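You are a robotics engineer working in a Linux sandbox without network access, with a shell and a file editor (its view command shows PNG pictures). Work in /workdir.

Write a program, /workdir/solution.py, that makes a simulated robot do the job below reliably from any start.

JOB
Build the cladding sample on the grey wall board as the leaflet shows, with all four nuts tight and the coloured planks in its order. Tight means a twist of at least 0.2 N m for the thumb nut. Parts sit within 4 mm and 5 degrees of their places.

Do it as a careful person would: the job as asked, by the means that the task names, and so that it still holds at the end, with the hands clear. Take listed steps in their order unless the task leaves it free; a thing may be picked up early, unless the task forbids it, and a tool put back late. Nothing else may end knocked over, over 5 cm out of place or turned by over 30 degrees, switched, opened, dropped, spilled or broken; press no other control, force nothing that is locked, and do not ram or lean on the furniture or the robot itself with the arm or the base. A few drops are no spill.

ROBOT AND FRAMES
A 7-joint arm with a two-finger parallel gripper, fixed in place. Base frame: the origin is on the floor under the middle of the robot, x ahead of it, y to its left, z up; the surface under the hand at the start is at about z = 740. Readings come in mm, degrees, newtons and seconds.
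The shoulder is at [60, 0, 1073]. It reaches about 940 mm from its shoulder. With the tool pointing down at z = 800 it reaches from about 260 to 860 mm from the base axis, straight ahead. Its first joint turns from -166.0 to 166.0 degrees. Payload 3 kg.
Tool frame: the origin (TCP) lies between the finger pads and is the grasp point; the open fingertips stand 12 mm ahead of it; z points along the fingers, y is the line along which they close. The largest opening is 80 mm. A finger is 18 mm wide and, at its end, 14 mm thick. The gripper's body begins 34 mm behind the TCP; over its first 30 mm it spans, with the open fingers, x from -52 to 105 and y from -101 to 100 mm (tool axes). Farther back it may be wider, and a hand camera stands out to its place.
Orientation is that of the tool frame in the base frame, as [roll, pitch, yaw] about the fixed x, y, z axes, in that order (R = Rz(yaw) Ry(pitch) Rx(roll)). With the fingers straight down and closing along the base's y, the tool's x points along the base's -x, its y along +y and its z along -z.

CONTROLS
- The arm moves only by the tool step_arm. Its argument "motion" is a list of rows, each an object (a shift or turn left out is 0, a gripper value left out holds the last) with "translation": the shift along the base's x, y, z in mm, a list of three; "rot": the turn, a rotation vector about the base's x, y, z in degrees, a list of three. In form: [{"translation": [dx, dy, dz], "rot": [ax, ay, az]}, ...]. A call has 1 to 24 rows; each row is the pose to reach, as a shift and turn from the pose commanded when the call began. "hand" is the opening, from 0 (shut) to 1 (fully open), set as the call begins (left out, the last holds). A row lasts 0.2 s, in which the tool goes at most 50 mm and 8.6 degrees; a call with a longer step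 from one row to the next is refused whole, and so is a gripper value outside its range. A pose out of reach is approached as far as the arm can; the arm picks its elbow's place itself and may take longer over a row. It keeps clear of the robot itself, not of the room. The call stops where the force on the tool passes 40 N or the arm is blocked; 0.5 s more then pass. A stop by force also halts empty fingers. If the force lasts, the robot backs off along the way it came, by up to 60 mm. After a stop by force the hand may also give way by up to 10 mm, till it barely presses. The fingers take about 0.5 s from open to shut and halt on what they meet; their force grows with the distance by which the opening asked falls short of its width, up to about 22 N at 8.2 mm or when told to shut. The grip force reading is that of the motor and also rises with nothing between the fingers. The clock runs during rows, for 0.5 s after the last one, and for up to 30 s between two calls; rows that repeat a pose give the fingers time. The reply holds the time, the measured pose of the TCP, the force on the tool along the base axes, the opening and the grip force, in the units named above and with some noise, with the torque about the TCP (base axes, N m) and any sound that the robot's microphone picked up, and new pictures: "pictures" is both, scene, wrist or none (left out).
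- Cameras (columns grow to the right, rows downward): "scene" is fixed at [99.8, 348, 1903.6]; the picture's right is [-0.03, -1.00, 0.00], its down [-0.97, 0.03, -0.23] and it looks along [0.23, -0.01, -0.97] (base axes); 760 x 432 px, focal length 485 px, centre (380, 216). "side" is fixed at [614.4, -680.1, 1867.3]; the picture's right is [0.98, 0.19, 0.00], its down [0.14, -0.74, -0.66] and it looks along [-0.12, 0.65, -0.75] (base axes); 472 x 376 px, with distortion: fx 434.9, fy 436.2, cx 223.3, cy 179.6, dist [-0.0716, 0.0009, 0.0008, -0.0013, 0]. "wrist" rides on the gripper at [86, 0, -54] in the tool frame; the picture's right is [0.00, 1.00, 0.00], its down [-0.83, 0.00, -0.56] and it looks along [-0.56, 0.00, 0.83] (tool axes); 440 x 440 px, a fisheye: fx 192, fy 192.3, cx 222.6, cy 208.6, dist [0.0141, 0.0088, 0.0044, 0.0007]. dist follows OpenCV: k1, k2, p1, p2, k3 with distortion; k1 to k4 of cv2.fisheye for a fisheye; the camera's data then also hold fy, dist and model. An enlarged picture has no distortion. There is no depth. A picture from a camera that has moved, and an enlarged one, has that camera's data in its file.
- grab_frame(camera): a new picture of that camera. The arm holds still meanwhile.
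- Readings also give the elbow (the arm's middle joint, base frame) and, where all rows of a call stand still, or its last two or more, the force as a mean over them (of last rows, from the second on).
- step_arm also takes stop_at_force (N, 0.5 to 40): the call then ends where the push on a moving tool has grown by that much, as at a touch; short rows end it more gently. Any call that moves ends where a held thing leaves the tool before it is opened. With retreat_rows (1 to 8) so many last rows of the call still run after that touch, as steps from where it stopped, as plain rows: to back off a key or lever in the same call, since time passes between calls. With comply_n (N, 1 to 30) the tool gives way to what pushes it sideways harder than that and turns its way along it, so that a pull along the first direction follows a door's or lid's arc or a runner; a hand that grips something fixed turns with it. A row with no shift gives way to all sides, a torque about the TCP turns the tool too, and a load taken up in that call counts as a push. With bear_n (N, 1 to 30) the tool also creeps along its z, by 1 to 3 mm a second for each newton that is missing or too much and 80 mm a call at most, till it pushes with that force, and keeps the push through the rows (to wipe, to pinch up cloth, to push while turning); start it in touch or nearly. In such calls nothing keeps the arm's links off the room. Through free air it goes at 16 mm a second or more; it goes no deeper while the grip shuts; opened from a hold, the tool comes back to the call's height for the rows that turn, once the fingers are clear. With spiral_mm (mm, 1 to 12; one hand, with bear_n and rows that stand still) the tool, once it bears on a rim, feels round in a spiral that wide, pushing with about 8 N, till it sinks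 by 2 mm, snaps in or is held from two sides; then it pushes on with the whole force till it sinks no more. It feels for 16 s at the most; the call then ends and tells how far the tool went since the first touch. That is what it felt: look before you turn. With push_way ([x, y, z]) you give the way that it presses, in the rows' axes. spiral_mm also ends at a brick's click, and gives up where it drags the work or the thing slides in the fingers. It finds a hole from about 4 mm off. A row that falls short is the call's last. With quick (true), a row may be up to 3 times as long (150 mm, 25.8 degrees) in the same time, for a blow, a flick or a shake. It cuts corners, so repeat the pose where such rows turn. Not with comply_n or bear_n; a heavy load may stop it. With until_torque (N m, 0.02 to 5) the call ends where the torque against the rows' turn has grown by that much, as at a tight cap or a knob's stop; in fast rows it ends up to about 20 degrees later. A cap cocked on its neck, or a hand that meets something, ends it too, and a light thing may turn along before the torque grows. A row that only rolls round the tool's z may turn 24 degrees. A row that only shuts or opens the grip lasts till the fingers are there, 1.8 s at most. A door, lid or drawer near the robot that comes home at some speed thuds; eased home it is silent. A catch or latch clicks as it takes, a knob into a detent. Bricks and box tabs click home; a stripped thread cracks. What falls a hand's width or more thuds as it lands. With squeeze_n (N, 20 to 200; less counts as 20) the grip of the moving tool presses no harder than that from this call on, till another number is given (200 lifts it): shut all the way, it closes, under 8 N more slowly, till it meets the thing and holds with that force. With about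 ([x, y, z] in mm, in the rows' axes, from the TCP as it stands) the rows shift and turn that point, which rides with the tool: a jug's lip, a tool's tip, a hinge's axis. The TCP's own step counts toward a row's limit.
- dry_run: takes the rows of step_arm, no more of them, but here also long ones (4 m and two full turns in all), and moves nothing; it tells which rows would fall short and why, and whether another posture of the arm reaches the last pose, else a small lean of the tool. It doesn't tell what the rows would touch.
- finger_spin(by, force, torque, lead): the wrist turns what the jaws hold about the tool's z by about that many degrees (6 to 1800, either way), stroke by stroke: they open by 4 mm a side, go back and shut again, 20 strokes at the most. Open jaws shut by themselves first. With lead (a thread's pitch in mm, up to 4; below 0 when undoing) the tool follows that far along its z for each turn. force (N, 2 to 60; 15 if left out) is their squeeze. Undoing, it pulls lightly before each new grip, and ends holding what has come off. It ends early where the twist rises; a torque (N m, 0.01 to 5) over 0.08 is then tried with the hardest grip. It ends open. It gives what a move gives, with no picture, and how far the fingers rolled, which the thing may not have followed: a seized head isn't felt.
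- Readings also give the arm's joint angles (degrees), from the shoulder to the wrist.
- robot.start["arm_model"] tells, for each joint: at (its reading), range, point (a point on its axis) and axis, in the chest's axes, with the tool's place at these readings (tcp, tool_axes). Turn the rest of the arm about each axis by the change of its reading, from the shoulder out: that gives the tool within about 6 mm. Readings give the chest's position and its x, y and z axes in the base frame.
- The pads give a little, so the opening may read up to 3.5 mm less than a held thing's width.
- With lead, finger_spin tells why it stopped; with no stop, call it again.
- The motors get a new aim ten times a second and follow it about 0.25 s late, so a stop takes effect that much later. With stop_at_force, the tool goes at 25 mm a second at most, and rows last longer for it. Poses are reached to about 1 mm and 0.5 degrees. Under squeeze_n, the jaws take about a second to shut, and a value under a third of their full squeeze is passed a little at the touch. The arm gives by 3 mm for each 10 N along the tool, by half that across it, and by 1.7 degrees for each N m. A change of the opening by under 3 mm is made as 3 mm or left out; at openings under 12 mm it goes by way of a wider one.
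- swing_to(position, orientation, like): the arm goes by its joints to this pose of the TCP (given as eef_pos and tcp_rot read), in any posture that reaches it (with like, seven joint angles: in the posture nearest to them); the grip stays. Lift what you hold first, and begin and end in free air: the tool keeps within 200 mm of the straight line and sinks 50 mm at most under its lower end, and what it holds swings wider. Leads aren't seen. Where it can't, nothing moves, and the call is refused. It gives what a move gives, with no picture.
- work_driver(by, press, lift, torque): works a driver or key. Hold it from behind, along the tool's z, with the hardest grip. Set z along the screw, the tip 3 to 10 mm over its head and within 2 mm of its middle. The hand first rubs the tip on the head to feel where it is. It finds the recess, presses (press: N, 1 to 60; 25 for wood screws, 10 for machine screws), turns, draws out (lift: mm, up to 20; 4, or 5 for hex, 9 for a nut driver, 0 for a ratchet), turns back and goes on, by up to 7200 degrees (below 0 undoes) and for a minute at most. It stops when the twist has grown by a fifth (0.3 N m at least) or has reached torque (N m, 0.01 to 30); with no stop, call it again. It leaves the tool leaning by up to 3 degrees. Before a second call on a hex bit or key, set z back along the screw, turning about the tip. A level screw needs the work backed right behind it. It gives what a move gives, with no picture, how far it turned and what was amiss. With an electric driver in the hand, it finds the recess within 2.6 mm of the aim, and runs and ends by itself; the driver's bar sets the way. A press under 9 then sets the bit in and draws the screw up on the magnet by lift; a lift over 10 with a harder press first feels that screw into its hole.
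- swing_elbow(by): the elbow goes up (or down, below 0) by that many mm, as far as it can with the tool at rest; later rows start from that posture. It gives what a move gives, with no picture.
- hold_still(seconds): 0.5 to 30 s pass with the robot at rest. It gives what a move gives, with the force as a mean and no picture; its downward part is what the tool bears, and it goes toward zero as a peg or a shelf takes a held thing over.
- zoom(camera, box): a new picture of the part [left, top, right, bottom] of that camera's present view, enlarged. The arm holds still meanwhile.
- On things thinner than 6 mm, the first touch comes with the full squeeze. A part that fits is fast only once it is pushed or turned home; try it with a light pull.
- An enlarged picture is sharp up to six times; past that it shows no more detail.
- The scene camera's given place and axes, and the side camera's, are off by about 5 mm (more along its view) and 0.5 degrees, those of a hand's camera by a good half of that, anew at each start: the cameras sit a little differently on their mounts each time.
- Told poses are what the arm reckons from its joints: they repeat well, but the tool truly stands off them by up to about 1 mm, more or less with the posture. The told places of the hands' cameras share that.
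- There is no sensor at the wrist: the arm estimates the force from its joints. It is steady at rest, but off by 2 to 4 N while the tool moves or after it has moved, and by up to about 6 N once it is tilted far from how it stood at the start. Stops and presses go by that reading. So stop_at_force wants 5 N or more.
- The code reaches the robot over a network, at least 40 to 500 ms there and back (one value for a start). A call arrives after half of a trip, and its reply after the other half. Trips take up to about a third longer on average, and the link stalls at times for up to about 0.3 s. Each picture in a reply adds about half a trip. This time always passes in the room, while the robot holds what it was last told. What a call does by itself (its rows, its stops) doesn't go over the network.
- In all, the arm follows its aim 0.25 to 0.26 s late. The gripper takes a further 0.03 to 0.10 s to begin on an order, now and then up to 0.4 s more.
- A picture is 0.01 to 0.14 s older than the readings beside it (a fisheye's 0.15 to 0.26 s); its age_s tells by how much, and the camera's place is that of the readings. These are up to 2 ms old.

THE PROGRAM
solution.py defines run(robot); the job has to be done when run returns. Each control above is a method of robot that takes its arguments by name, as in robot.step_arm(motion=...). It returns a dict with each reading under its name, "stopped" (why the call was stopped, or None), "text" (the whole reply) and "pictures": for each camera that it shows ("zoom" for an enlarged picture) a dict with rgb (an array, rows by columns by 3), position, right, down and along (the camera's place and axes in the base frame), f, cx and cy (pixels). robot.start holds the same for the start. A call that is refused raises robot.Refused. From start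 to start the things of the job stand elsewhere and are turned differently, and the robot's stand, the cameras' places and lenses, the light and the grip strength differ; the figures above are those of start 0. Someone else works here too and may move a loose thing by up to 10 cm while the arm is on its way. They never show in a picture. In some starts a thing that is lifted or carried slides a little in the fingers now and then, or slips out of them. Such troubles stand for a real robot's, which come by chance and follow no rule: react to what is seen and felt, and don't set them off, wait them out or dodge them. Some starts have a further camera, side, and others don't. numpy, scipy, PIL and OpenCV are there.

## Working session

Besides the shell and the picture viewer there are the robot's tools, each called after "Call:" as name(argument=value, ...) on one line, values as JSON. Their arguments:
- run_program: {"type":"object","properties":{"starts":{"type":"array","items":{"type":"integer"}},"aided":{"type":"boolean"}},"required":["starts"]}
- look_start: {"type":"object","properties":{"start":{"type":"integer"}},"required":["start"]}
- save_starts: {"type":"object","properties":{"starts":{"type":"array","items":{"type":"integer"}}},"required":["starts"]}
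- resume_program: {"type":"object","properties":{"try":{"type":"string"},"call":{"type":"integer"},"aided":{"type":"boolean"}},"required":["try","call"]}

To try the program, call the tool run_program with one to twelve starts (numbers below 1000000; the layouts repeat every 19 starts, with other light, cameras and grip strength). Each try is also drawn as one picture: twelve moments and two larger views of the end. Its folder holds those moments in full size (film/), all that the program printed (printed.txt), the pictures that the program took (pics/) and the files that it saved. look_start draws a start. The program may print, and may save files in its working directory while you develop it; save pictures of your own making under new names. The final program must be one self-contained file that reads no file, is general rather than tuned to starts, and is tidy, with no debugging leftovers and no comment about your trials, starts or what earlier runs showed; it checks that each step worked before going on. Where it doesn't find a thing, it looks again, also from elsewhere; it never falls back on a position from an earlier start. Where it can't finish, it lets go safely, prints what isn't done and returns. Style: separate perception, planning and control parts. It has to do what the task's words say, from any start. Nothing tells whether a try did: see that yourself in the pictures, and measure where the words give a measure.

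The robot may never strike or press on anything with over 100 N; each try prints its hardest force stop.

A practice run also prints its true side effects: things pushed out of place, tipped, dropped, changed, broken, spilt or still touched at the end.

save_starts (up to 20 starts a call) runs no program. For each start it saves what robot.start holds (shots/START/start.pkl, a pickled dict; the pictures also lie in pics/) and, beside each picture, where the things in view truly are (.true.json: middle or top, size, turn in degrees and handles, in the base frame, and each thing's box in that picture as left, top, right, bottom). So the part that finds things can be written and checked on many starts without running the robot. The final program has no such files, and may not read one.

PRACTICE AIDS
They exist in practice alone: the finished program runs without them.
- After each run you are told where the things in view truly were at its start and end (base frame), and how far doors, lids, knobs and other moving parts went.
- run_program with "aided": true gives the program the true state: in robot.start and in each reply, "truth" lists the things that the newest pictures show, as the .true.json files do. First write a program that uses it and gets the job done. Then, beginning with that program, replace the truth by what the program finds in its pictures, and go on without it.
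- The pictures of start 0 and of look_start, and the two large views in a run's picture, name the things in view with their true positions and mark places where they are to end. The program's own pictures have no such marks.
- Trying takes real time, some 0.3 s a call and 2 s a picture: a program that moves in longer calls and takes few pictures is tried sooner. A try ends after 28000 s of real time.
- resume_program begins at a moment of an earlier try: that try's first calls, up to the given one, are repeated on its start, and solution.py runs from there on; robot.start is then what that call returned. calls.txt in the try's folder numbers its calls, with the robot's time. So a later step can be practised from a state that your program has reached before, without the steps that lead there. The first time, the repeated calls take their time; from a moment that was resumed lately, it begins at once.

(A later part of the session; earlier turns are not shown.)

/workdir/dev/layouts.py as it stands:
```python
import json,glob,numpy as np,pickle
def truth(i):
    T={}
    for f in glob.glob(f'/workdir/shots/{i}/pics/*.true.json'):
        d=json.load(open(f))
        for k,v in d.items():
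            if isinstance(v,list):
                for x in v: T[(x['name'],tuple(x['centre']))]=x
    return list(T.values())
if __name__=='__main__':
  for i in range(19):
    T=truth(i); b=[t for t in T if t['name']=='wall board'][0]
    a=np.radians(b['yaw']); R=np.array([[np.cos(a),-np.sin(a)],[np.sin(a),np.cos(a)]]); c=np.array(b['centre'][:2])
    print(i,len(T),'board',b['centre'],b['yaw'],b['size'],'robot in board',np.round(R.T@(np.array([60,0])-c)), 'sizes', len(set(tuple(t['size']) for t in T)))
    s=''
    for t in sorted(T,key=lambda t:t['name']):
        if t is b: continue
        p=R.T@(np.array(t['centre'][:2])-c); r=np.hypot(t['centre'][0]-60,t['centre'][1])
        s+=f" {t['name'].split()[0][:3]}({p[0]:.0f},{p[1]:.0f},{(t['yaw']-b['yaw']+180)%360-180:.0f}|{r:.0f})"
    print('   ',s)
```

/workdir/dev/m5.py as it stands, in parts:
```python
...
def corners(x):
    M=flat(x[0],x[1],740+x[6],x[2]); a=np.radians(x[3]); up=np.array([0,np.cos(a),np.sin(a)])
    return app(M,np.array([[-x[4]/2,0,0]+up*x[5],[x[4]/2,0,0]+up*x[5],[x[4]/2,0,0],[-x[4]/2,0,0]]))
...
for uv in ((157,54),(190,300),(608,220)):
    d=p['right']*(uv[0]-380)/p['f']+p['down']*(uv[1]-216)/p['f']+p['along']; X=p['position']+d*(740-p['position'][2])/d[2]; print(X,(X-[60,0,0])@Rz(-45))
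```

View /workdir/pics/a.png

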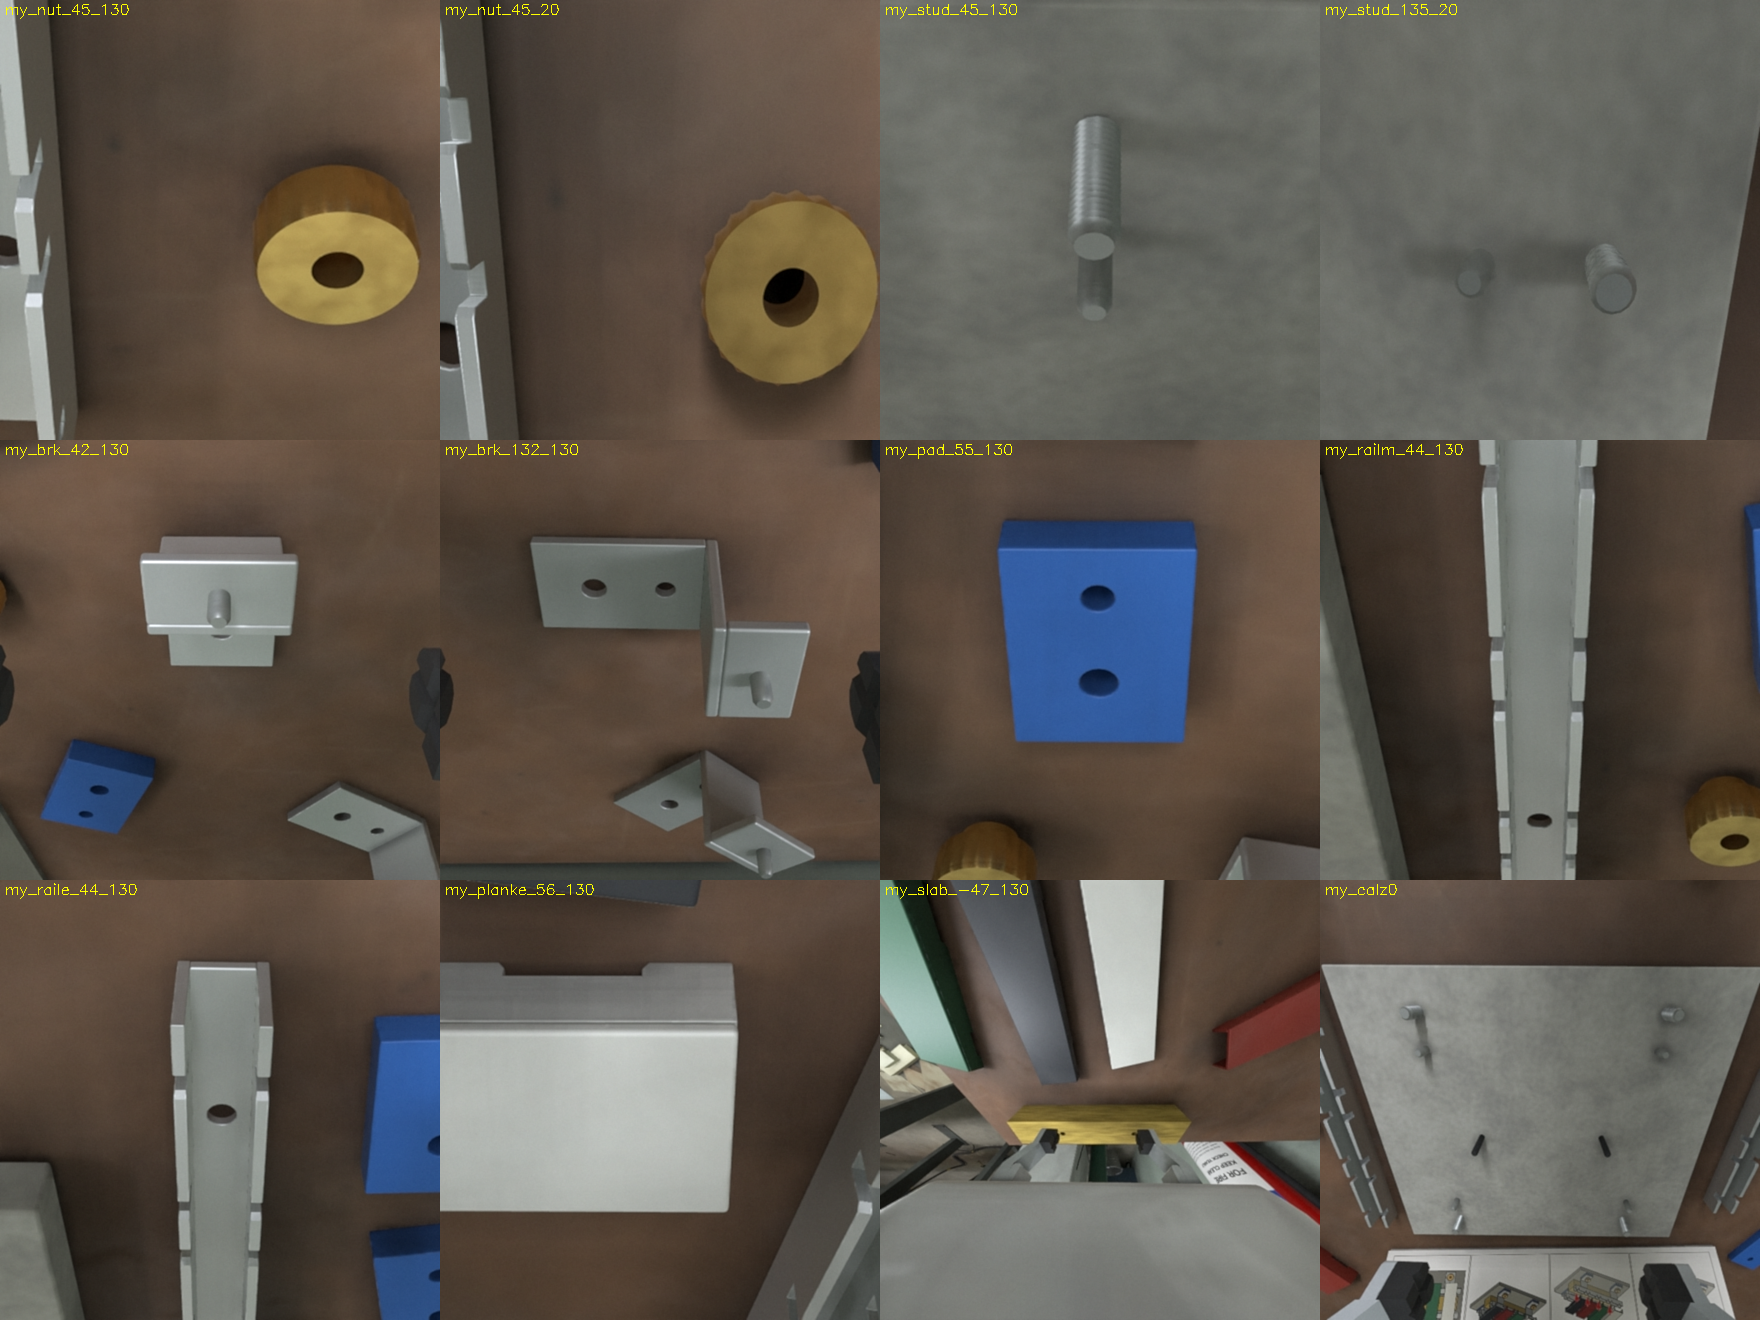

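```bash
mkdir -p /workdir/src; cd /workdir/src
cat > 00_head.py <<'E'
"""Builds the cladding sample on the wall board in the order of the leaflet.

Lengths are in mm, angles in degrees, and poses are 4 x 4 matrices in the base frame.
The parts of this file: geometry, shapes, perception, planning, control, and the job itself.
"""
import itertools
from collections import namedtuple
from dataclasses import dataclass, field
from functools import cached_property

import cv2
import numpy as np
from scipy import ndimage
from scipy.optimize import least_squares
from scipy.spatial.transform import Rotation


# ======================================================================================
# Geometry
# ======================================================================================

UP = np.array([0.0, 0.0, 1.0])


def turn(axis, angle):
    """Pose of a pure turn about the axis 'x', 'y' or 'z'."""
    c, s = np.cos(np.radians(angle)), np.sin(np.radians(angle))
    i, j = {'x': (1, 2), 'y': (2, 0), 'z': (0, 1)}[axis]
    pose = np.eye(4)
    pose[i, i], pose[i, j], pose[j, i], pose[j, j] = c, -s, s, c
    return pose


def shift(x=0.0, y=0.0, z=0.0):
    pose = np.eye(4)
    pose[:3, 3] = x, y, z
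    return pose


def flat(x, y, z, yaw):
    return shift(x, y, z) @ turn('z', yaw)


def nudge(values):
    """Pose of a shift and a rotation vector."""
    pose = shift(*values[:3])
    pose[:3, :3] = Rotation.from_rotvec(values[3:], degrees=True).as_matrix()
    return pose


def inverse(pose):
    result = np.eye(4)
    result[:3, :3] = pose[:3, :3].T
    result[:3, 3] = -pose[:3, :3].T @ pose[:3, 3]
    return result


def transform(pose, points):
    return np.asarray(points, float) @ pose[:3, :3].T + pose[:3, 3]


def moved_to(pose, position):
    result = pose.copy()
    result[:3, 3] = position
    return result


def rotation_between(first, second):
    """Rotation vector, in base axes, that takes the first pose's axes to the second's."""
    return Rotation.from_matrix(second[:3, :3] @ first[:3, :3].T).as_rotvec(degrees=True)


def distance(first, second):
    return float(np.linalg.norm(first[:3, 3] - second[:3, 3]))


def angle_between(first, second):
    return float(np.linalg.norm(rotation_between(first, second)))


def bearing(vector):
    return float(np.degrees(np.arctan2(vector[1], vector[0])))


def direction(angle):
    return np.array([np.cos(np.radians(angle)), np.sin(np.radians(angle)), 0.0])


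def wrap(angle, middle=0.0):
    return (angle - middle + 180.0) % 360.0 - 180.0 + middle


def unit(vectors):
    return vectors / np.maximum(np.linalg.norm(vectors, axis=-1, keepdims=True), 1e-9)


def tool_pose(position, yaw, tilt=0.0):
    """Fingers down, the camera looking toward the yaw; a positive tilt raises the camera."""
    return flat(*position, yaw) @ turn('y', 180.0 + tilt)


def tool_yaw(pose):
    return bearing(pose[:3, 1]) - 90.0


def block_corners(block):
    return np.array(list(itertools.product(block[0:2], block[2:4], block[4:6])), float)

E
cat > 10_shapes.py <<'E'

# ======================================================================================
# Shapes of the kit's parts and of the hand
# ======================================================================================

EDGE_SPACING = 2.0


class Shape:
    """A part made of blocks (x0, x1, y0, y1, z0, z1) and upright posts and bores
    (x, y, radius, z0, z1). The hull is the set of blocks used for collision checks."""

    def __init__(self, blocks=(), posts=(), bores=(), hull=None, spacing=EDGE_SPACING):
        self.blocks = np.array(blocks, float).reshape(-1, 6)
        self.posts = np.array(posts, float).reshape(-1, 5)
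        self.bores = np.array(bores, float).reshape(-1, 5)
        around_posts = [(x - r, x + r, y - r, y + r, z0, z1) for x, y, r, z0, z1 in posts]
        self.hull = np.array(list(blocks) + around_posts if hull is None else hull, float)
        self.corners = np.vstack([block_corners(block) for block in self.hull])
        self.middle = (self.corners.min(0) + self.corners.max(0)) / 2
        self.radius = np.linalg.norm(self.corners - self.middle, axis=1).max()
        self.spacing = spacing

    def _contains(self, points):
        p = points[:, None, :]
        return ((p > self.blocks[:, 0::2]) & (p < self.blocks[:, 1::2])).all(2).any(1)

    @cached_property
    def _fixed_edges(self):
        """Points on the creases of the blocks and on the rims, with their tangents."""
        points, tangents = [], []
        for block, axis in itertools.product(self.blocks, range(3)):
            low, high = block[0::2], block[1::2]
            count = int((high[axis] - low[axis]) / self.spacing)
            along, one, other = np.roll(np.eye(3), -axis, axis=0)
            steps = low[axis] + (high[axis] - low[axis]) * (np.arange(count) + 0.5) / max(count, 1)
            for a, b in itertools.product((low, high), repeat=2):
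                line = steps[:, None] * along + a * one + b * other
                filled = sum(self._contains(line + 0.2 * (i * one + j * other)).astype(int)
                             for i in (-1, 1) for j in (-1, 1))
                points.append(line[filled % 2 == 1])
                tangents.append(np.tile(along, (len(points[-1]), 1)))
        for x, y, radius, z0, z1 in np.vstack([self.posts, self.bores]):
            count = max(10, int(4 * np.pi * radius / self.spacing))
            ring = np.array([direction(360.0 * i / count) for i in range(count)])
            for z in (z0, z1):
                points.append((x, y, z) + radius * ring)
                tangents.append(np.cross(UP, ring))
        points, tangents = np.vstack(points), np.vstack(tangents)
        _, first = np.unique(np.round(points, 1), axis=0, return_index=True)
        return points[np.sort(first)], tangents[np.sort(first)]

    def outline(self, eye):
        """The edge points that an eye (in the part's frame) sees, with their tangents."""
        points, tangents = ([edges] for edges in self._fixed_edges)
        for x, y, radius, z0, z1 in self.posts:
            toward = eye - (x, y, eye[2])
            spread = np.degrees(np.arccos(min(1.0, radius / max(np.linalg.norm(toward), 1e-6))))
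            heights = np.arange(z0 + 1.0, z1 - 0.9, self.spacing / 2)
            for side in (-spread, spread):
                foot = (x, y, 0.0) + radius * direction(bearing(toward) + side)
                points.append(foot + heights[:, None] * UP)
                tangents.append(np.tile(UP, (len(heights), 1)))
        points, tangents = np.vstack(points), np.vstack(tangents)
        seen = ~(blocks_hide(self.blocks, points, eye) | self._posts_hide(points, eye))
        return points[seen], tangents[seen]

    def _posts_hide(self, points, eye):
        hidden = np.zeros(len(points), bool)
        ray = eye - points
        rise = np.where(np.abs(ray[:, 2]) < 1e-6, 1e-6, ray[:, 2])
        for x, y, radius, z0, z1 in self.posts:
            ends = np.clip((np.array([[z0 + 0.1], [z1 - 0.1]]) - points[:, 2]) / rise, 0.0, 1.0)
            offset = points[:, :2] - (x, y)
            nearest = -(offset * ray[:, :2]).sum(1) / np.maximum((ray[:, :2] ** 2).sum(1), 1e-9)
            nearest = np.clip(nearest, ends.min(0), ends.max(0))
            miss = np.linalg.norm(offset + nearest[:, None] * ray[:, :2], axis=1)
            hidden |= (ends[0] != ends[1]) & (miss < radius - 0.1)
        return hidden


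def blocks_hide(blocks, points, eye, grow=-0.05):
    """Which of the points an eye cannot see for the blocks."""
    ray = (eye - points)[:, None, :]
    ray = np.where(np.abs(ray) < 1e-6, 1e-6, ray)
    low = (blocks[:, 0::2] - grow - points[:, None, :]) / ray
    high = (blocks[:, 1::2] + grow - points[:, None, :]) / ray
    enter = np.maximum(np.minimum(low, high).max(2), 0.0)
    leave = np.minimum(np.maximum(low, high).min(2), 1.0)
    return (enter < leave).any(1)


def _notched(length, notches, width):
    """The stretches of an edge of this length that lie between its notches."""
    cuts = sorted(side * x + half for x in notches for side in (-1, 1)
                  for half in (-width / 2, width / 2))
    cuts = [-length / 2] + cuts + [length / 2]
    return list(zip(cuts[0::2], cuts[1::2]))


CORNERS = [(-1, 1), (1, 1), (-1, -1), (1, -1)]
STUD_X, STUD_Y, STUD_HEIGHT, STUD_PITCH = 90.0, 98.0, 24.0, 1.25
BOARD_THICKNESS = 20.0
PLANK_PLACES = (-99.0, -33.0, 33.0, 99.0)

# The board's frame lies in its top face; every other part's lies under its middle.
BOARD = Shape(
    blocks=[(-150, 150, -125, 125, -BOARD_THICKNESS, 0)],
    posts=[(i * STUD_X, j * STUD_Y, 4, 0, STUD_HEIGHT) for i, j in CORNERS]
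    + [(i * STUD_X, j * 73, 3, 0, 17) for i, j in CORNERS]
    + [(i * 55, 0, 3, 0, 34) for i in (-1, 1)])
PAD = Shape(
    blocks=[(-20, 20, -29, 29, 0, 10)],
    bores=[(0, 9, 4.4, 0, 10), (0, -16, 3.5, 0, 10)])
BRACKET = Shape(
    blocks=[(-20, 20, -15.5, 42.5, 0, 4), (-20, 20, -19.5, -15.5, 0, 40),
            (-20, 20, -42.5, -19.5, 36, 40)],
    posts=[(0, -30.5, 3, 40, 49)],
    bores=[(0, 22.5, 4.3, 0, 4), (0, -2.5, 3.3, 0, 4)])
NUT = Shape(
    posts=[(0, 0, 8, 0, 5), (0, 0, 13.5, 5, 17)],
    bores=[(0, 0, 4.3, 0, 17)],
    hull=[(-13, 13, -13, 13, 0, 17)])
SLAB = Shape(
    blocks=[(-130, 130, -26, 26, 0, 40)],
    bores=[(i * 55, 0, 4, 0, 40) for i in (-1, 1)])
RAIL = Shape(
    blocks=[(-140, 140, -11, 11, 0, 3)]
    + [(-140, 140, y, y + 3, 3, 14) for y in (-11, 8)]
    + [(x0, x1, y, y + 3, 14, 24) for y in (-11, 8)
       for x0, x1 in _notched(280, (10.5, 55.5, 76.5, 121.5), 5.4)],
    bores=[(i * 90, 0, 4, 0, 3) for i in (-1, 1)],
    hull=[(-140, 140, -11, 11, 0, 24)])
PLANK = Shape(
    blocks=[(-75, 75, -24, 24, 17, 20)]
    + [(-75, 75, y, y + 3, 4, 17) for y in (-24, 21)]
    + [(x0, x1, y, y + 3, 0, 4) for y in (-24, 21) for x0, x1 in _notched(150, (45,), 26)],
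    hull=[(-75, 75, -24, 24, 0, 20)])

FULL_OPENING = 80.0
FINGER_TIP = 12.0


def finger_blocks(opening):
    """The two fingers in the tool frame, as steps that thicken toward the hand."""
    steps = [(9.0, 14.5, 2, FINGER_TIP), (9.5, 17.0, -8, 2), (10.0, 20.0, -18, -8),
             (10.5, 26.5, -34, -18)]
    half = opening / 2
    return np.array([(-x, x, *sorted((side * half, side * (half + thickness))), z0, z1)
                     for side in (-1, 1) for x, thickness, z0, z1 in steps])


PALM = np.array([(-32, 32, -101, 101, -100, -34)], float)

E
cat > 20_views.py <<'E'

# ======================================================================================
# Perception: pictures, and fitting a shape's edges to them
# ======================================================================================

EDGE_BINS = 8


def told_camera(picture):
    """The camera's pose as the robot tells it."""
    axes = np.column_stack([picture['right'], picture['down'], picture['along']])
    left, _, right = np.linalg.svd(axes)
    pose = shift(*picture['position'])
    pose[:3, :3] = left @ right
    return pose


class Lens:
    """Maps points in a camera's frame to pixels."""

    def __init__(self, picture):
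        self.focal = np.array([picture['f'], picture.get('fy', picture['f'])], float)
        self.centre = np.array([picture['cx'], picture['cy']], float) - 0.5
        self.dist = picture.get('dist')
        self.fisheye = picture.get('model') == 'fisheye'
        self.size = np.array(picture['rgb'].shape[1::-1])

    def pixels(self, points):
        side, depth = points[..., :2], points[..., 2:]
        if self.fisheye:
            radius = np.maximum(np.linalg.norm(side, axis=-1, keepdims=True), 1e-9)
            angle = np.arctan2(radius, depth)
            side = side / radius * angle * np.polyval([*self.dist[::-1], 1.0], angle ** 2)
        else:
            side = side / np.maximum(depth, 1e-3)
            if self.dist is not None:
                square = np.minimum((side ** 2).sum(-1, keepdims=True), 2.0)
                side = side * (1.0 + self.dist[0] * square + self.dist[1] * square ** 2)
        return self.centre + self.focal * side

    def covers(self, pixels, border=0.0):
        inside = ((pixels >= border) & (pixels <= self.size - 1 - border)).all(-1)
        if self.fisheye:
            inside &= np.linalg.norm(pixels - self.centre, axis=-1) < 0.48 * self.size[0] - border
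        return inside


class View:
    """A picture with its camera's pose. Screens are (pose, blocks) that hide what is behind."""

    def __init__(self, picture, camera, screens=(), tool=None):
        self.rgb = np.asarray(picture['rgb'])
        self.lens = Lens(picture)
        self.camera = camera
        self.screens = list(screens)
        self.tool = tool
        self._responses = {}

    @property
    def eye(self):
        return self.camera[:3, 3]

    def project(self, points):
        return self.lens.pixels((points - self.eye) @ self.camera[:3, :3])

    def scale(self, point):
        """Pixels per mm at this point, across the line of sight."""
        across = unit(np.cross(point - self.eye, self.camera[:3, 1]))
        return float(np.linalg.norm(self.project(point + across) - self.project(point)))

    def sees(self, points, screens=(), border=3.0):
        seen = self.lens.covers(self.project(points), border)
        for pose, blocks in [*self.screens, *screens]:
            back = inverse(pose)
            seen[seen] = ~blocks_hide(blocks, transform(back, points[seen]),
                                      transform(back, self.eye), grow=0.3)
        return seen

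    def normals(self, points, tangents):
        """Pixels of the edge points, and the edges' normals there."""
        pixels = self.project(points)
        along = unit(self.project(points + 0.05 * tangents) - pixels)
        return pixels, along[:, ::-1] * (-1.0, 1.0)

    @cached_property
    def levels(self):
        """The picture, lightly smoothed, on a scale that evens out bright and dark places."""
        return 90.0 * np.log(cv2.GaussianBlur(self.rgb.astype(np.float32), (0, 0), 0.7) + 25.0)

    def sample(self, image, pixels):
        pixels = pixels.astype(np.float32)
        return cv2.remap(image, pixels[..., 0], pixels[..., 1], cv2.INTER_LINEAR,
                         borderMode=cv2.BORDER_REPLICATE)

    def response(self, reach):
        """For each edge direction, how clearly such an edge lies within reach pixels."""
        if reach not in self._responses:
            smooth = cv2.GaussianBlur(self.levels, (0, 0), 0.8)
            gx = cv2.Sobel(smooth, cv2.CV_32F, 1, 0) / 8
            gy = cv2.Sobel(smooth, cv2.CV_32F, 0, 1) / 8
            plain, skew = (gx * gx - gy * gy).sum(2), 2 * (gx * gy).sum(2)
            size = np.hypot(plain, skew) + 1e-6
            strength = size / (size + 9.0)
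            kernel = cv2.getStructuringElement(cv2.MORPH_ELLIPSE, (2 * reach + 1,) * 2)
            maps = []
            for angle in np.arange(EDGE_BINS) * 2 * np.pi / EDGE_BINS:
                aligned = np.maximum((plain * np.cos(angle) + skew * np.sin(angle)) / size, 0)
                spread = cv2.dilate((strength * aligned ** 3).astype(np.float32), kernel)
                maps.append(cv2.GaussianBlur(spread, (0, 0), 0.4 + 0.5 * reach))
            self._responses[reach] = np.stack(maps)
        return self._responses[reach]

    def find_edges(self, pixels, normals, reach):
        """For each pixel, the offset along its normal to the best edge, and a weight."""
        steps = np.arange(-reach - 1.0, reach + 1.01, 0.5)
        line = pixels[:, None] + normals[:, None] * steps[:, None]
        along = normals[:, None, ::-1] * (1.0, -1.0)
        profile = sum(self.sample(self.levels, line + k * along) for k in (-1.5, 0, 1.5)) / 3
        slope = np.linalg.norm(profile[:, 2:] - profile[:, :-2], axis=2)
        before, here, after = slope[:, :-2], slope[:, 1:-1], slope[:, 2:]
        steps = steps[2:-2]
        merit = np.where((here >= before) & (here >= after), here, 0.0)
        merit = merit * np.exp(-(steps / reach) ** 2)
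        best = np.arange(len(pixels)), merit.argmax(1)
        bend = np.minimum(before[best] - 2 * here[best] + after[best], -1e-6)
        offset = steps[best[1]] + 0.25 * np.clip((before[best] - after[best]) / bend, -2, 2)
        return offset, np.clip((here[best] - 2.0) / 8.0, 0.0, 1.0) * (merit[best] > 0)


Fit = namedtuple('Fit', 'pose support count')
ON_TABLE = (20.0, 20.0, 0.0, 0.0, 0.0, 20.0)


def visible_edges(view, shape, pose, screens=(), most=None):
    """The shape's edge points and tangents (in its own frame) that the view can show."""
    points, tangents = shape.outline(transform(inverse(pose), view.eye))
    seen = view.sees(transform(pose, points), screens)
    points, tangents = points[seen], tangents[seen]
    if most and len(points) > most:
        chosen = np.linspace(0, len(points) - 1, most).astype(int)
        points, tangents = points[chosen], tangents[chosen]
    return points, tangents


def best_shift(view, shape, poses, shifts, step, screens=()):
    """Tries each pose with each shift (a grid of that step); gives the best score and pose."""
    best = (0.0, poses[0])
    width, height = view.lens.size
    for pose in poses:
        points, tangents = visible_edges(view, shape, pose, screens, most=220)
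        if len(points) < 12:
            continue
        points = transform(pose, points)
        _, normals = view.normals(points, tangents @ pose[:3, :3].T)
        bins = np.round(np.arctan2(normals[:, 1], normals[:, 0]) / np.pi * EDGE_BINS).astype(int)
        response = view.response(int(np.clip(0.6 * step * view.scale(points.mean(0)), 1, 8)))
        pixels = np.round(view.project(points + shifts[:, None])).astype(int)
        scores = response[bins % EDGE_BINS, np.clip(pixels[..., 1], 0, height - 1),
                          np.clip(pixels[..., 0], 0, width - 1)].mean(1)
        if scores.max() > best[0]:
            best = (float(scores.max()), shift(*shifts[scores.argmax()]) @ pose)
    return best


def grid(span, step, first=(1, 0, 0), second=(0, 1, 0)):
    """Shifts on a square grid spanned by two directions."""
    values = np.arange(-int(span / step), int(span / step) + 1) * step
    return np.array([a * np.asarray(first) + b * np.asarray(second)
                     for a in values for b in values], float)


def edge_targets(view, shape, pose, reach, screens=()):
    """Pairs the shape's edge points with the edges found near them in the picture."""
    points, tangents = visible_edges(view, shape, pose, screens, most=900)
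    if not len(points):
        return points, np.zeros((0, 2)), np.zeros((0, 2)), np.zeros(0)
    pixels, normals = view.normals(transform(pose, points), tangents @ pose[:3, :3].T)
    offsets, weights = view.find_edges(pixels, normals, reach)
    return points, pixels + normals * offsets[:, None], normals, weights


def fit_pose(views, shape, pose, freedom=ON_TABLE, frame=None, screens=(), slack=1.5):
    """Refines a pose that is right to within slack mm. The freedom gives, for the three shifts
    and turns along the frame's axes (the base's if left out), how far each may plausibly go."""
    pivot = moved_to(np.eye(4) if frame is None else frame, transform(pose, shape.middle))
    free = np.flatnonzero(freedom)
    spread = np.array(freedom, float)[free]

    def posed(values):
        full = np.zeros(6)
        full[free] = values
        return pivot @ nudge(full) @ inverse(pivot) @ pose

    def misses(values, targets):
        placed = posed(values)
        return [((view.project(transform(placed, points)) - pixels) * normals).sum(1)
                for view, (points, pixels, normals, _) in zip(views, targets)]

    def residuals(values, targets):
        weighted = [miss * target[3] for miss, target in zip(misses(values, targets), targets)]
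        return np.concatenate(weighted + [values / spread])

    values = np.zeros(len(free))
    widest = np.clip(slack * max(view.scale(pivot[:3, 3]) for view in views), 2.5, 12.0)
    for reach in np.geomspace(widest, 2.5, 4):
        targets = [edge_targets(view, shape, posed(values), reach, screens) for view in views]
        values = least_squares(residuals, values, args=(targets,), loss='cauchy',
                               f_scale=reach / 4, max_nfev=12).x
    near = np.abs(np.concatenate(misses(values, targets))) < 1.5
    weights = np.concatenate([target[3] for target in targets])
    support = float(np.mean(near & (weights > 0.15))) if len(near) else 0.0
    return Fit(posed(values), support, len(near))


def calibrate_camera(views, board):
    """From views of the board with the hand turned different ways: the correction to the hand
    camera's pose (in its own frame), and the board's pose. The views are corrected too."""
    cameras = [view.camera for view in views]
    spread = np.array([4.0, 4.0, 4.0, 0.6, 0.6, 0.6, 20.0, 20.0, 5.0])

    def apply(values):
        for view, camera in zip(views, cameras):
            view.camera = camera @ nudge(values[:6])
        return board @ flat(values[6], values[7], 0.0, values[8])

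    def residuals(values, targets):
        placed = apply(values)
        return np.concatenate([
            ((view.project(transform(placed, points)) - pixels) * normals).sum(1) * weights
            for view, (points, pixels, normals, weights) in zip(views, targets)] + [values / spread])

    values = np.zeros(9)
    for reach in (None, 5.0, 3.0, 2.5):
        placed = apply(values)
        if reach is None:
            guesses = [fit_pose([view], BOARD, locate_near(view, BOARD, placed, 12.0, 2.0)).pose
                       for view in views]
        else:
            guesses = [placed] * len(views)
        targets = [edge_targets(view, BOARD, guess, reach or 2.5)
                   for view, guess in zip(views, guesses)]
        values = least_squares(residuals, values, args=(targets,), loss='cauchy',
                               f_scale=(reach or 8.0) / 4, max_nfev=30).x
    return nudge(values[:6]), apply(values)


def locate_near(view, shape, pose, span, swing, screens=()):
    """The best match for a shape lying within span mm and swing degrees of the pose."""
    step = max(1.0, span / 8)
    middle = transform(pose, shape.middle)
    count = int(np.ceil(np.radians(swing) * shape.radius / (1.5 * step)))
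    poses = [flat(*middle, yaw) @ shift(*-middle) @ pose
             for yaw in np.linspace(-swing, swing, 2 * count + 1)]
    return best_shift(view, shape, poses, grid(span, step), step, screens)[1]

E
cat > 40_arm.py <<'E'

# ======================================================================================
# Control: the arm, the gripper and the cameras
# ======================================================================================

ROWS_PER_CALL = 20
TURN_PER_ROW = 8.0


class Arm:
    """Moves the tool, keeps the latest readings, and takes calibrated pictures."""

    def __init__(self, robot):
        self.robot = robot
        self._read(robot.start)
        picture = robot.start['pictures']['wrist']
        self.lens = Lens(picture)
        self.told_mount = inverse(self.pose) @ told_camera(picture)
        self.mount = self.told_mount

    def _read(self, reply):
        self.reply = reply
        self.pose = shift(*reply['eef_pos'])
        self.pose[:3, :3] = Rotation.from_euler('xyz', reply['tcp_rot'], degrees=True).as_matrix()
        self.width = reply['gripper_width']
        self.force = np.array(reply.get('mean force', reply['contact_force']), float)
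        self.torque = np.array(reply['torque'], float)
        return reply['stopped']

    def follow(self, poses, **options):
        """Goes through the poses, one per row. Gives the reason if it was stopped."""
        last = self.pose
        for first in range(0, len(poses), ROWS_PER_CALL):
            chunk = poses[first:first + ROWS_PER_CALL]
            rows = [{'translation': (pose[:3, 3] - last[:3, 3]).tolist(),
                     'rot': rotation_between(last, pose).tolist()} for pose in chunk]
            stopped = self._read(self.robot.step_arm(motion=rows, **options))
            if stopped:
                return stopped
            last = chunk[-1]
        return None

    def move(self, target, step=40.0, rest=0, **options):
        """A straight move, with at most step mm per row, and so many rows at rest after it."""
        return self.follow(between(self.pose, target, step) + [target] * rest, **options)

    def settle(self, target, tolerance=0.2):
        """Goes to a nearby pose and trims what is left of the error."""
        for _ in range(4):
            if self.move(target, step=15.0, rest=1):
                return False
            if distance(self.pose, target) < tolerance and angle_between(self.pose, target) < 0.2:
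                break
        return distance(self.pose, target) < 1.0

    def set_opening(self, opening, rows=3):
        hand = float(np.clip(opening / FULL_OPENING, 0.0, 1.0))
        return self.follow([self.pose] * rows, hand=hand)

    def look(self, points=None, border=8.0):
        """A wrist picture: the whole of it, or enlarged so that it just shows the points."""
        if points is None:
            return self.view_of(self.robot.grab_frame(camera='wrist')['pictures']['wrist'])
        pixels = self.lens.pixels(transform(inverse(self.pose @ self.mount), points))
        pixels = np.clip(pixels, 0, self.lens.size)
        low, high = pixels.min(0) - border, pixels.max(0) + border
        size = np.clip((high - low).max(), 72.0, 0.75 * self.lens.size[0])
        corner = np.clip((low + high - size) / 2, 0, self.lens.size - size)
        box = [float(value) for value in np.floor([*corner, *(corner + size)])]
        return self.view_of(self.robot.zoom(camera='wrist', box=box)['pictures']['zoom'])

    def view_of(self, picture):
        tool = told_camera(picture) @ inverse(self.told_mount)
        hand = np.vstack([PALM, finger_blocks(self.width)])
        return View(picture, tool @ self.mount, [(tool, hand)], tool)

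E
cat > 30_paths.py <<'E'

SHOULDER = np.array([60.0, 0.0, 1073.0])
TWIST_MIDDLE = 45.0


def twist_of(pose):
    """How far the hand is turned from looking straight away from the robot."""
    return wrap(tool_yaw(pose) - bearing(pose[:3, 3] - SHOULDER), TWIST_MIDDLE)


def between(start, end, step):
    """Poses on a straight line, turning the way round that the wrist's range allows."""
    yaws = [bearing(pose[:3, 3] - SHOULDER) + twist_of(pose) for pose in (start, end)]
    leans = [turn('z', -yaw) @ pose for yaw, pose in zip(yaws, (start, end))]
    lean = rotation_between(*leans)
    angle = np.hypot(yaws[1] - yaws[0], np.linalg.norm(lean))
    count = int(max(1, np.ceil(distance(start, end) / step), np.ceil(angle / TURN_PER_ROW)))
    poses = []
    for part in np.arange(1, count + 1) / count:
        yaw = yaws[0] + part * (yaws[1] - yaws[0])
        axes = turn('z', yaw) @ nudge([0, 0, 0, *(part * lean)]) @ leans[0]
        poses.append(moved_to(axes, start[:3, 3] + part * (end[:3, 3] - start[:3, 3])))
    return poses

E
cat > /workdir/dev/lib.py <<'E'
"""dev: loads src/*.py into this namespace"""
import glob as _g, pickle, sys, os, time
for _f in sorted(_g.glob('/workdir/src/*.py')):
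    exec(compile(open(_f).read(), _f, 'exec'))
np.set_printoptions(precision=2, suppress=True, linewidth=200)
def overlay(view, items, sc=2, text=None):
    im = cv2.resize(view.rgb, None, fx=sc, fy=sc, interpolation=cv2.INTER_CUBIC)
    for it in items:
        shape, pose = it[:2]; col = it[2] if len(it) > 2 else (255, 0, 0)
        pts, _ = visible_edges(view, shape, pose)
        for q in view.project(transform(pose, pts)):
            cv2.circle(im, tuple(np.round(((q + .5) * sc - .5) * 16).astype(int).tolist()), 10, col, -1, cv2.LINE_AA, 4)
    if text: cv2.putText(im, text, (4, 14), 0, .5, (255, 255, 0), 1)
    return im
def save(name, im): cv2.imwrite(name, im[:, :, ::-1])
def sheet(name, ims, cols):
    h = max(i.shape[0] for i in ims); w = max(i.shape[1] for i in ims); rows = -(-len(ims) // cols)
    M = np.zeros((rows * h, cols * w, 3), np.uint8)
    for k, i in enumerate(ims): M[k // cols * h:k // cols * h + i.shape[0], k % cols * w:k % cols * w + i.shape[1]] = i
    save(name, M)
def xyzw(p): return np.r_[p[:3, 3], bearing(p[:3, 0])]
def six(p): return np.r_[p[:3, 3], Rotation.from_matrix(p[:3, :3]).as_rotvec(degrees=True)]
E
cd /workdir; cat > dev/t1.py <<'E'
import sys; sys.path.insert(0,'/workdir/dev')
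from lib import *
L={p['name']:p for p in pickle.load(open('/workdir/runs/007_start16/log.pkl','rb'))}
V={k:View(p,told_camera(p)) for k,p in L.items()}
t=time.time()
cal=[V[f'calz{i}'] for i in range(6)]
corr,board=calibrate_camera(cal,flat(520,346,760,-44))
print(six(corr),xyzw(board),time.time()-t)
for k,v in V.items():
    if not k.startswith('calz'): v.camera=v.camera@corr
from layouts import truth
T=truth(16); print([(t['name'][:9],t['centre'][:2],t['yaw']) for t in T])
ims=[]
def test(name,shape,poses):
    v=V[name]; t=time.time()
    pose=min(poses,key=lambda p:np.linalg.norm(v.project(p[:3,3][None])[0]-220))
    p=locate_near(v,shape,pose@flat(2,-2,0,3),6,6); f=fit_pose([v],shape,p)
    print(name,xyzw(f.pose),round(f.support,2),f.count,round(time.time()-t,2)); ims.append(overlay(v,[(shape,f.pose)],text=name))
P=lambda n:[flat(*t['centre'][:2],740,t['yaw']) for t in T if n in t['name']]
for n in V:
    if n.startswith('pad'): test(n,PAD,P('pad'))
    if n.startswith('brk'): test(n,BRACKET,P('bracket'))
    if n.startswith('railm'): test(n,RAIL,P('rail'))
    if n.startswith('plank_'): test(n,PLANK,P('white'))
    if n.startswith('slab_'): test(n,SLAB,P('slab'))
sheet('/workdir/pics/a.png',[ims[i] for i in (0,4,6,10,14,len(ims)-1)],3)
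E
python3 dev/t1.py
```

```text
[ 2.74  0.72 -2.69  0.38 -0.37 -0.45] [517.32 349.91 760.   -45.27] 0.8734331130981445
[('wall boar', [517.0, 349.0], -45.0), ('thermal p', [227.0, 428.0], -43.0), ('wall brac', [88.0, 558.0], 94.0), ('thermal p', [164.0, 464.0], 148.0), ('wall brac', [295.0, 613.0], -48.0), ('thermal p', [280.0, 497.0], -35.0), ('wall brac', [190.0, 696.0], -4.0), ('thermal p', [434.0, 656.0], 109.0), ('wall brac', [371.0, 788.0], -174.0), ('insulatio', [814.0, -11.0], 43.0), ('carrier r', [338.0, 451.0], 44.0), ('carrier r', [624.0, 199.0], 43.0), ('white pla', [714.0, 130.0], -34.0), ('green pla', [584.0, 4.0], -65.0), ('red plank', [861.0, 240.0], -105.0), ('black pla', [671.0, 59.0], -42.0)]
pad_55_20 [280.83 498.19 740.   -34.67] 0.97 146 0.06
pad_55_130 [280.67 498.4  740.   -34.67] 0.89 176 0.06
pad_145_20 [280.92 498.7  740.   -34.64] 0.98 185 0.06
pad_145_130 [280.89 498.52 740.   -34.67] 0.91 185 0.06
brk_42_20 [295.19 614.26 740.   -48.18] 0.9 254 0.07
brk_42_130 [294.92 614.08 740.   -48.22] 0.75 208 0.1
brk_132_20 [295.39 614.46 740.   -48.36] 0.96 355 0.07
brk_132_130 [295.17 614.44 740.   -48.07] 0.91 355 0.07
brk_222_20 [294.9  614.71 740.   -48.17] 0.89 291 0.07
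brk_222_130 [294.64 614.84 740.   -48.35] 0.9 312 0.07
railm_134_20 [338.73 452.47 740.    43.58] 0.92 499 0.19
railm_134_130 [338.67 452.59 740.    43.57] 0.92 349 0.17
railm_44_20 [338.11 451.83 740.    43.6 ] 0.92 389 0.17
railm_44_130 [337.7  451.37 740.    43.59] 0.8 603 0.18
plank_56_20 [714.96 131.65 740.   -33.83] 1.0 200 0.08
plank_56_130 [714.64 131.45 740.   -33.81] 0.96 302 0.08
plank_-34_20 [714.92 131.55 740.   -33.7 ] 1.0 198 0.08
plank_-34_130 [714.63 131.65 740.   -33.82] 0.92 264 0.08
slab_-47_70 [814.88 -10.09 740.    43.51] 1.0 532 0.08
slab_-47_130 [815.22 -10.12 740.    43.33] 0.98 532 0.08
```

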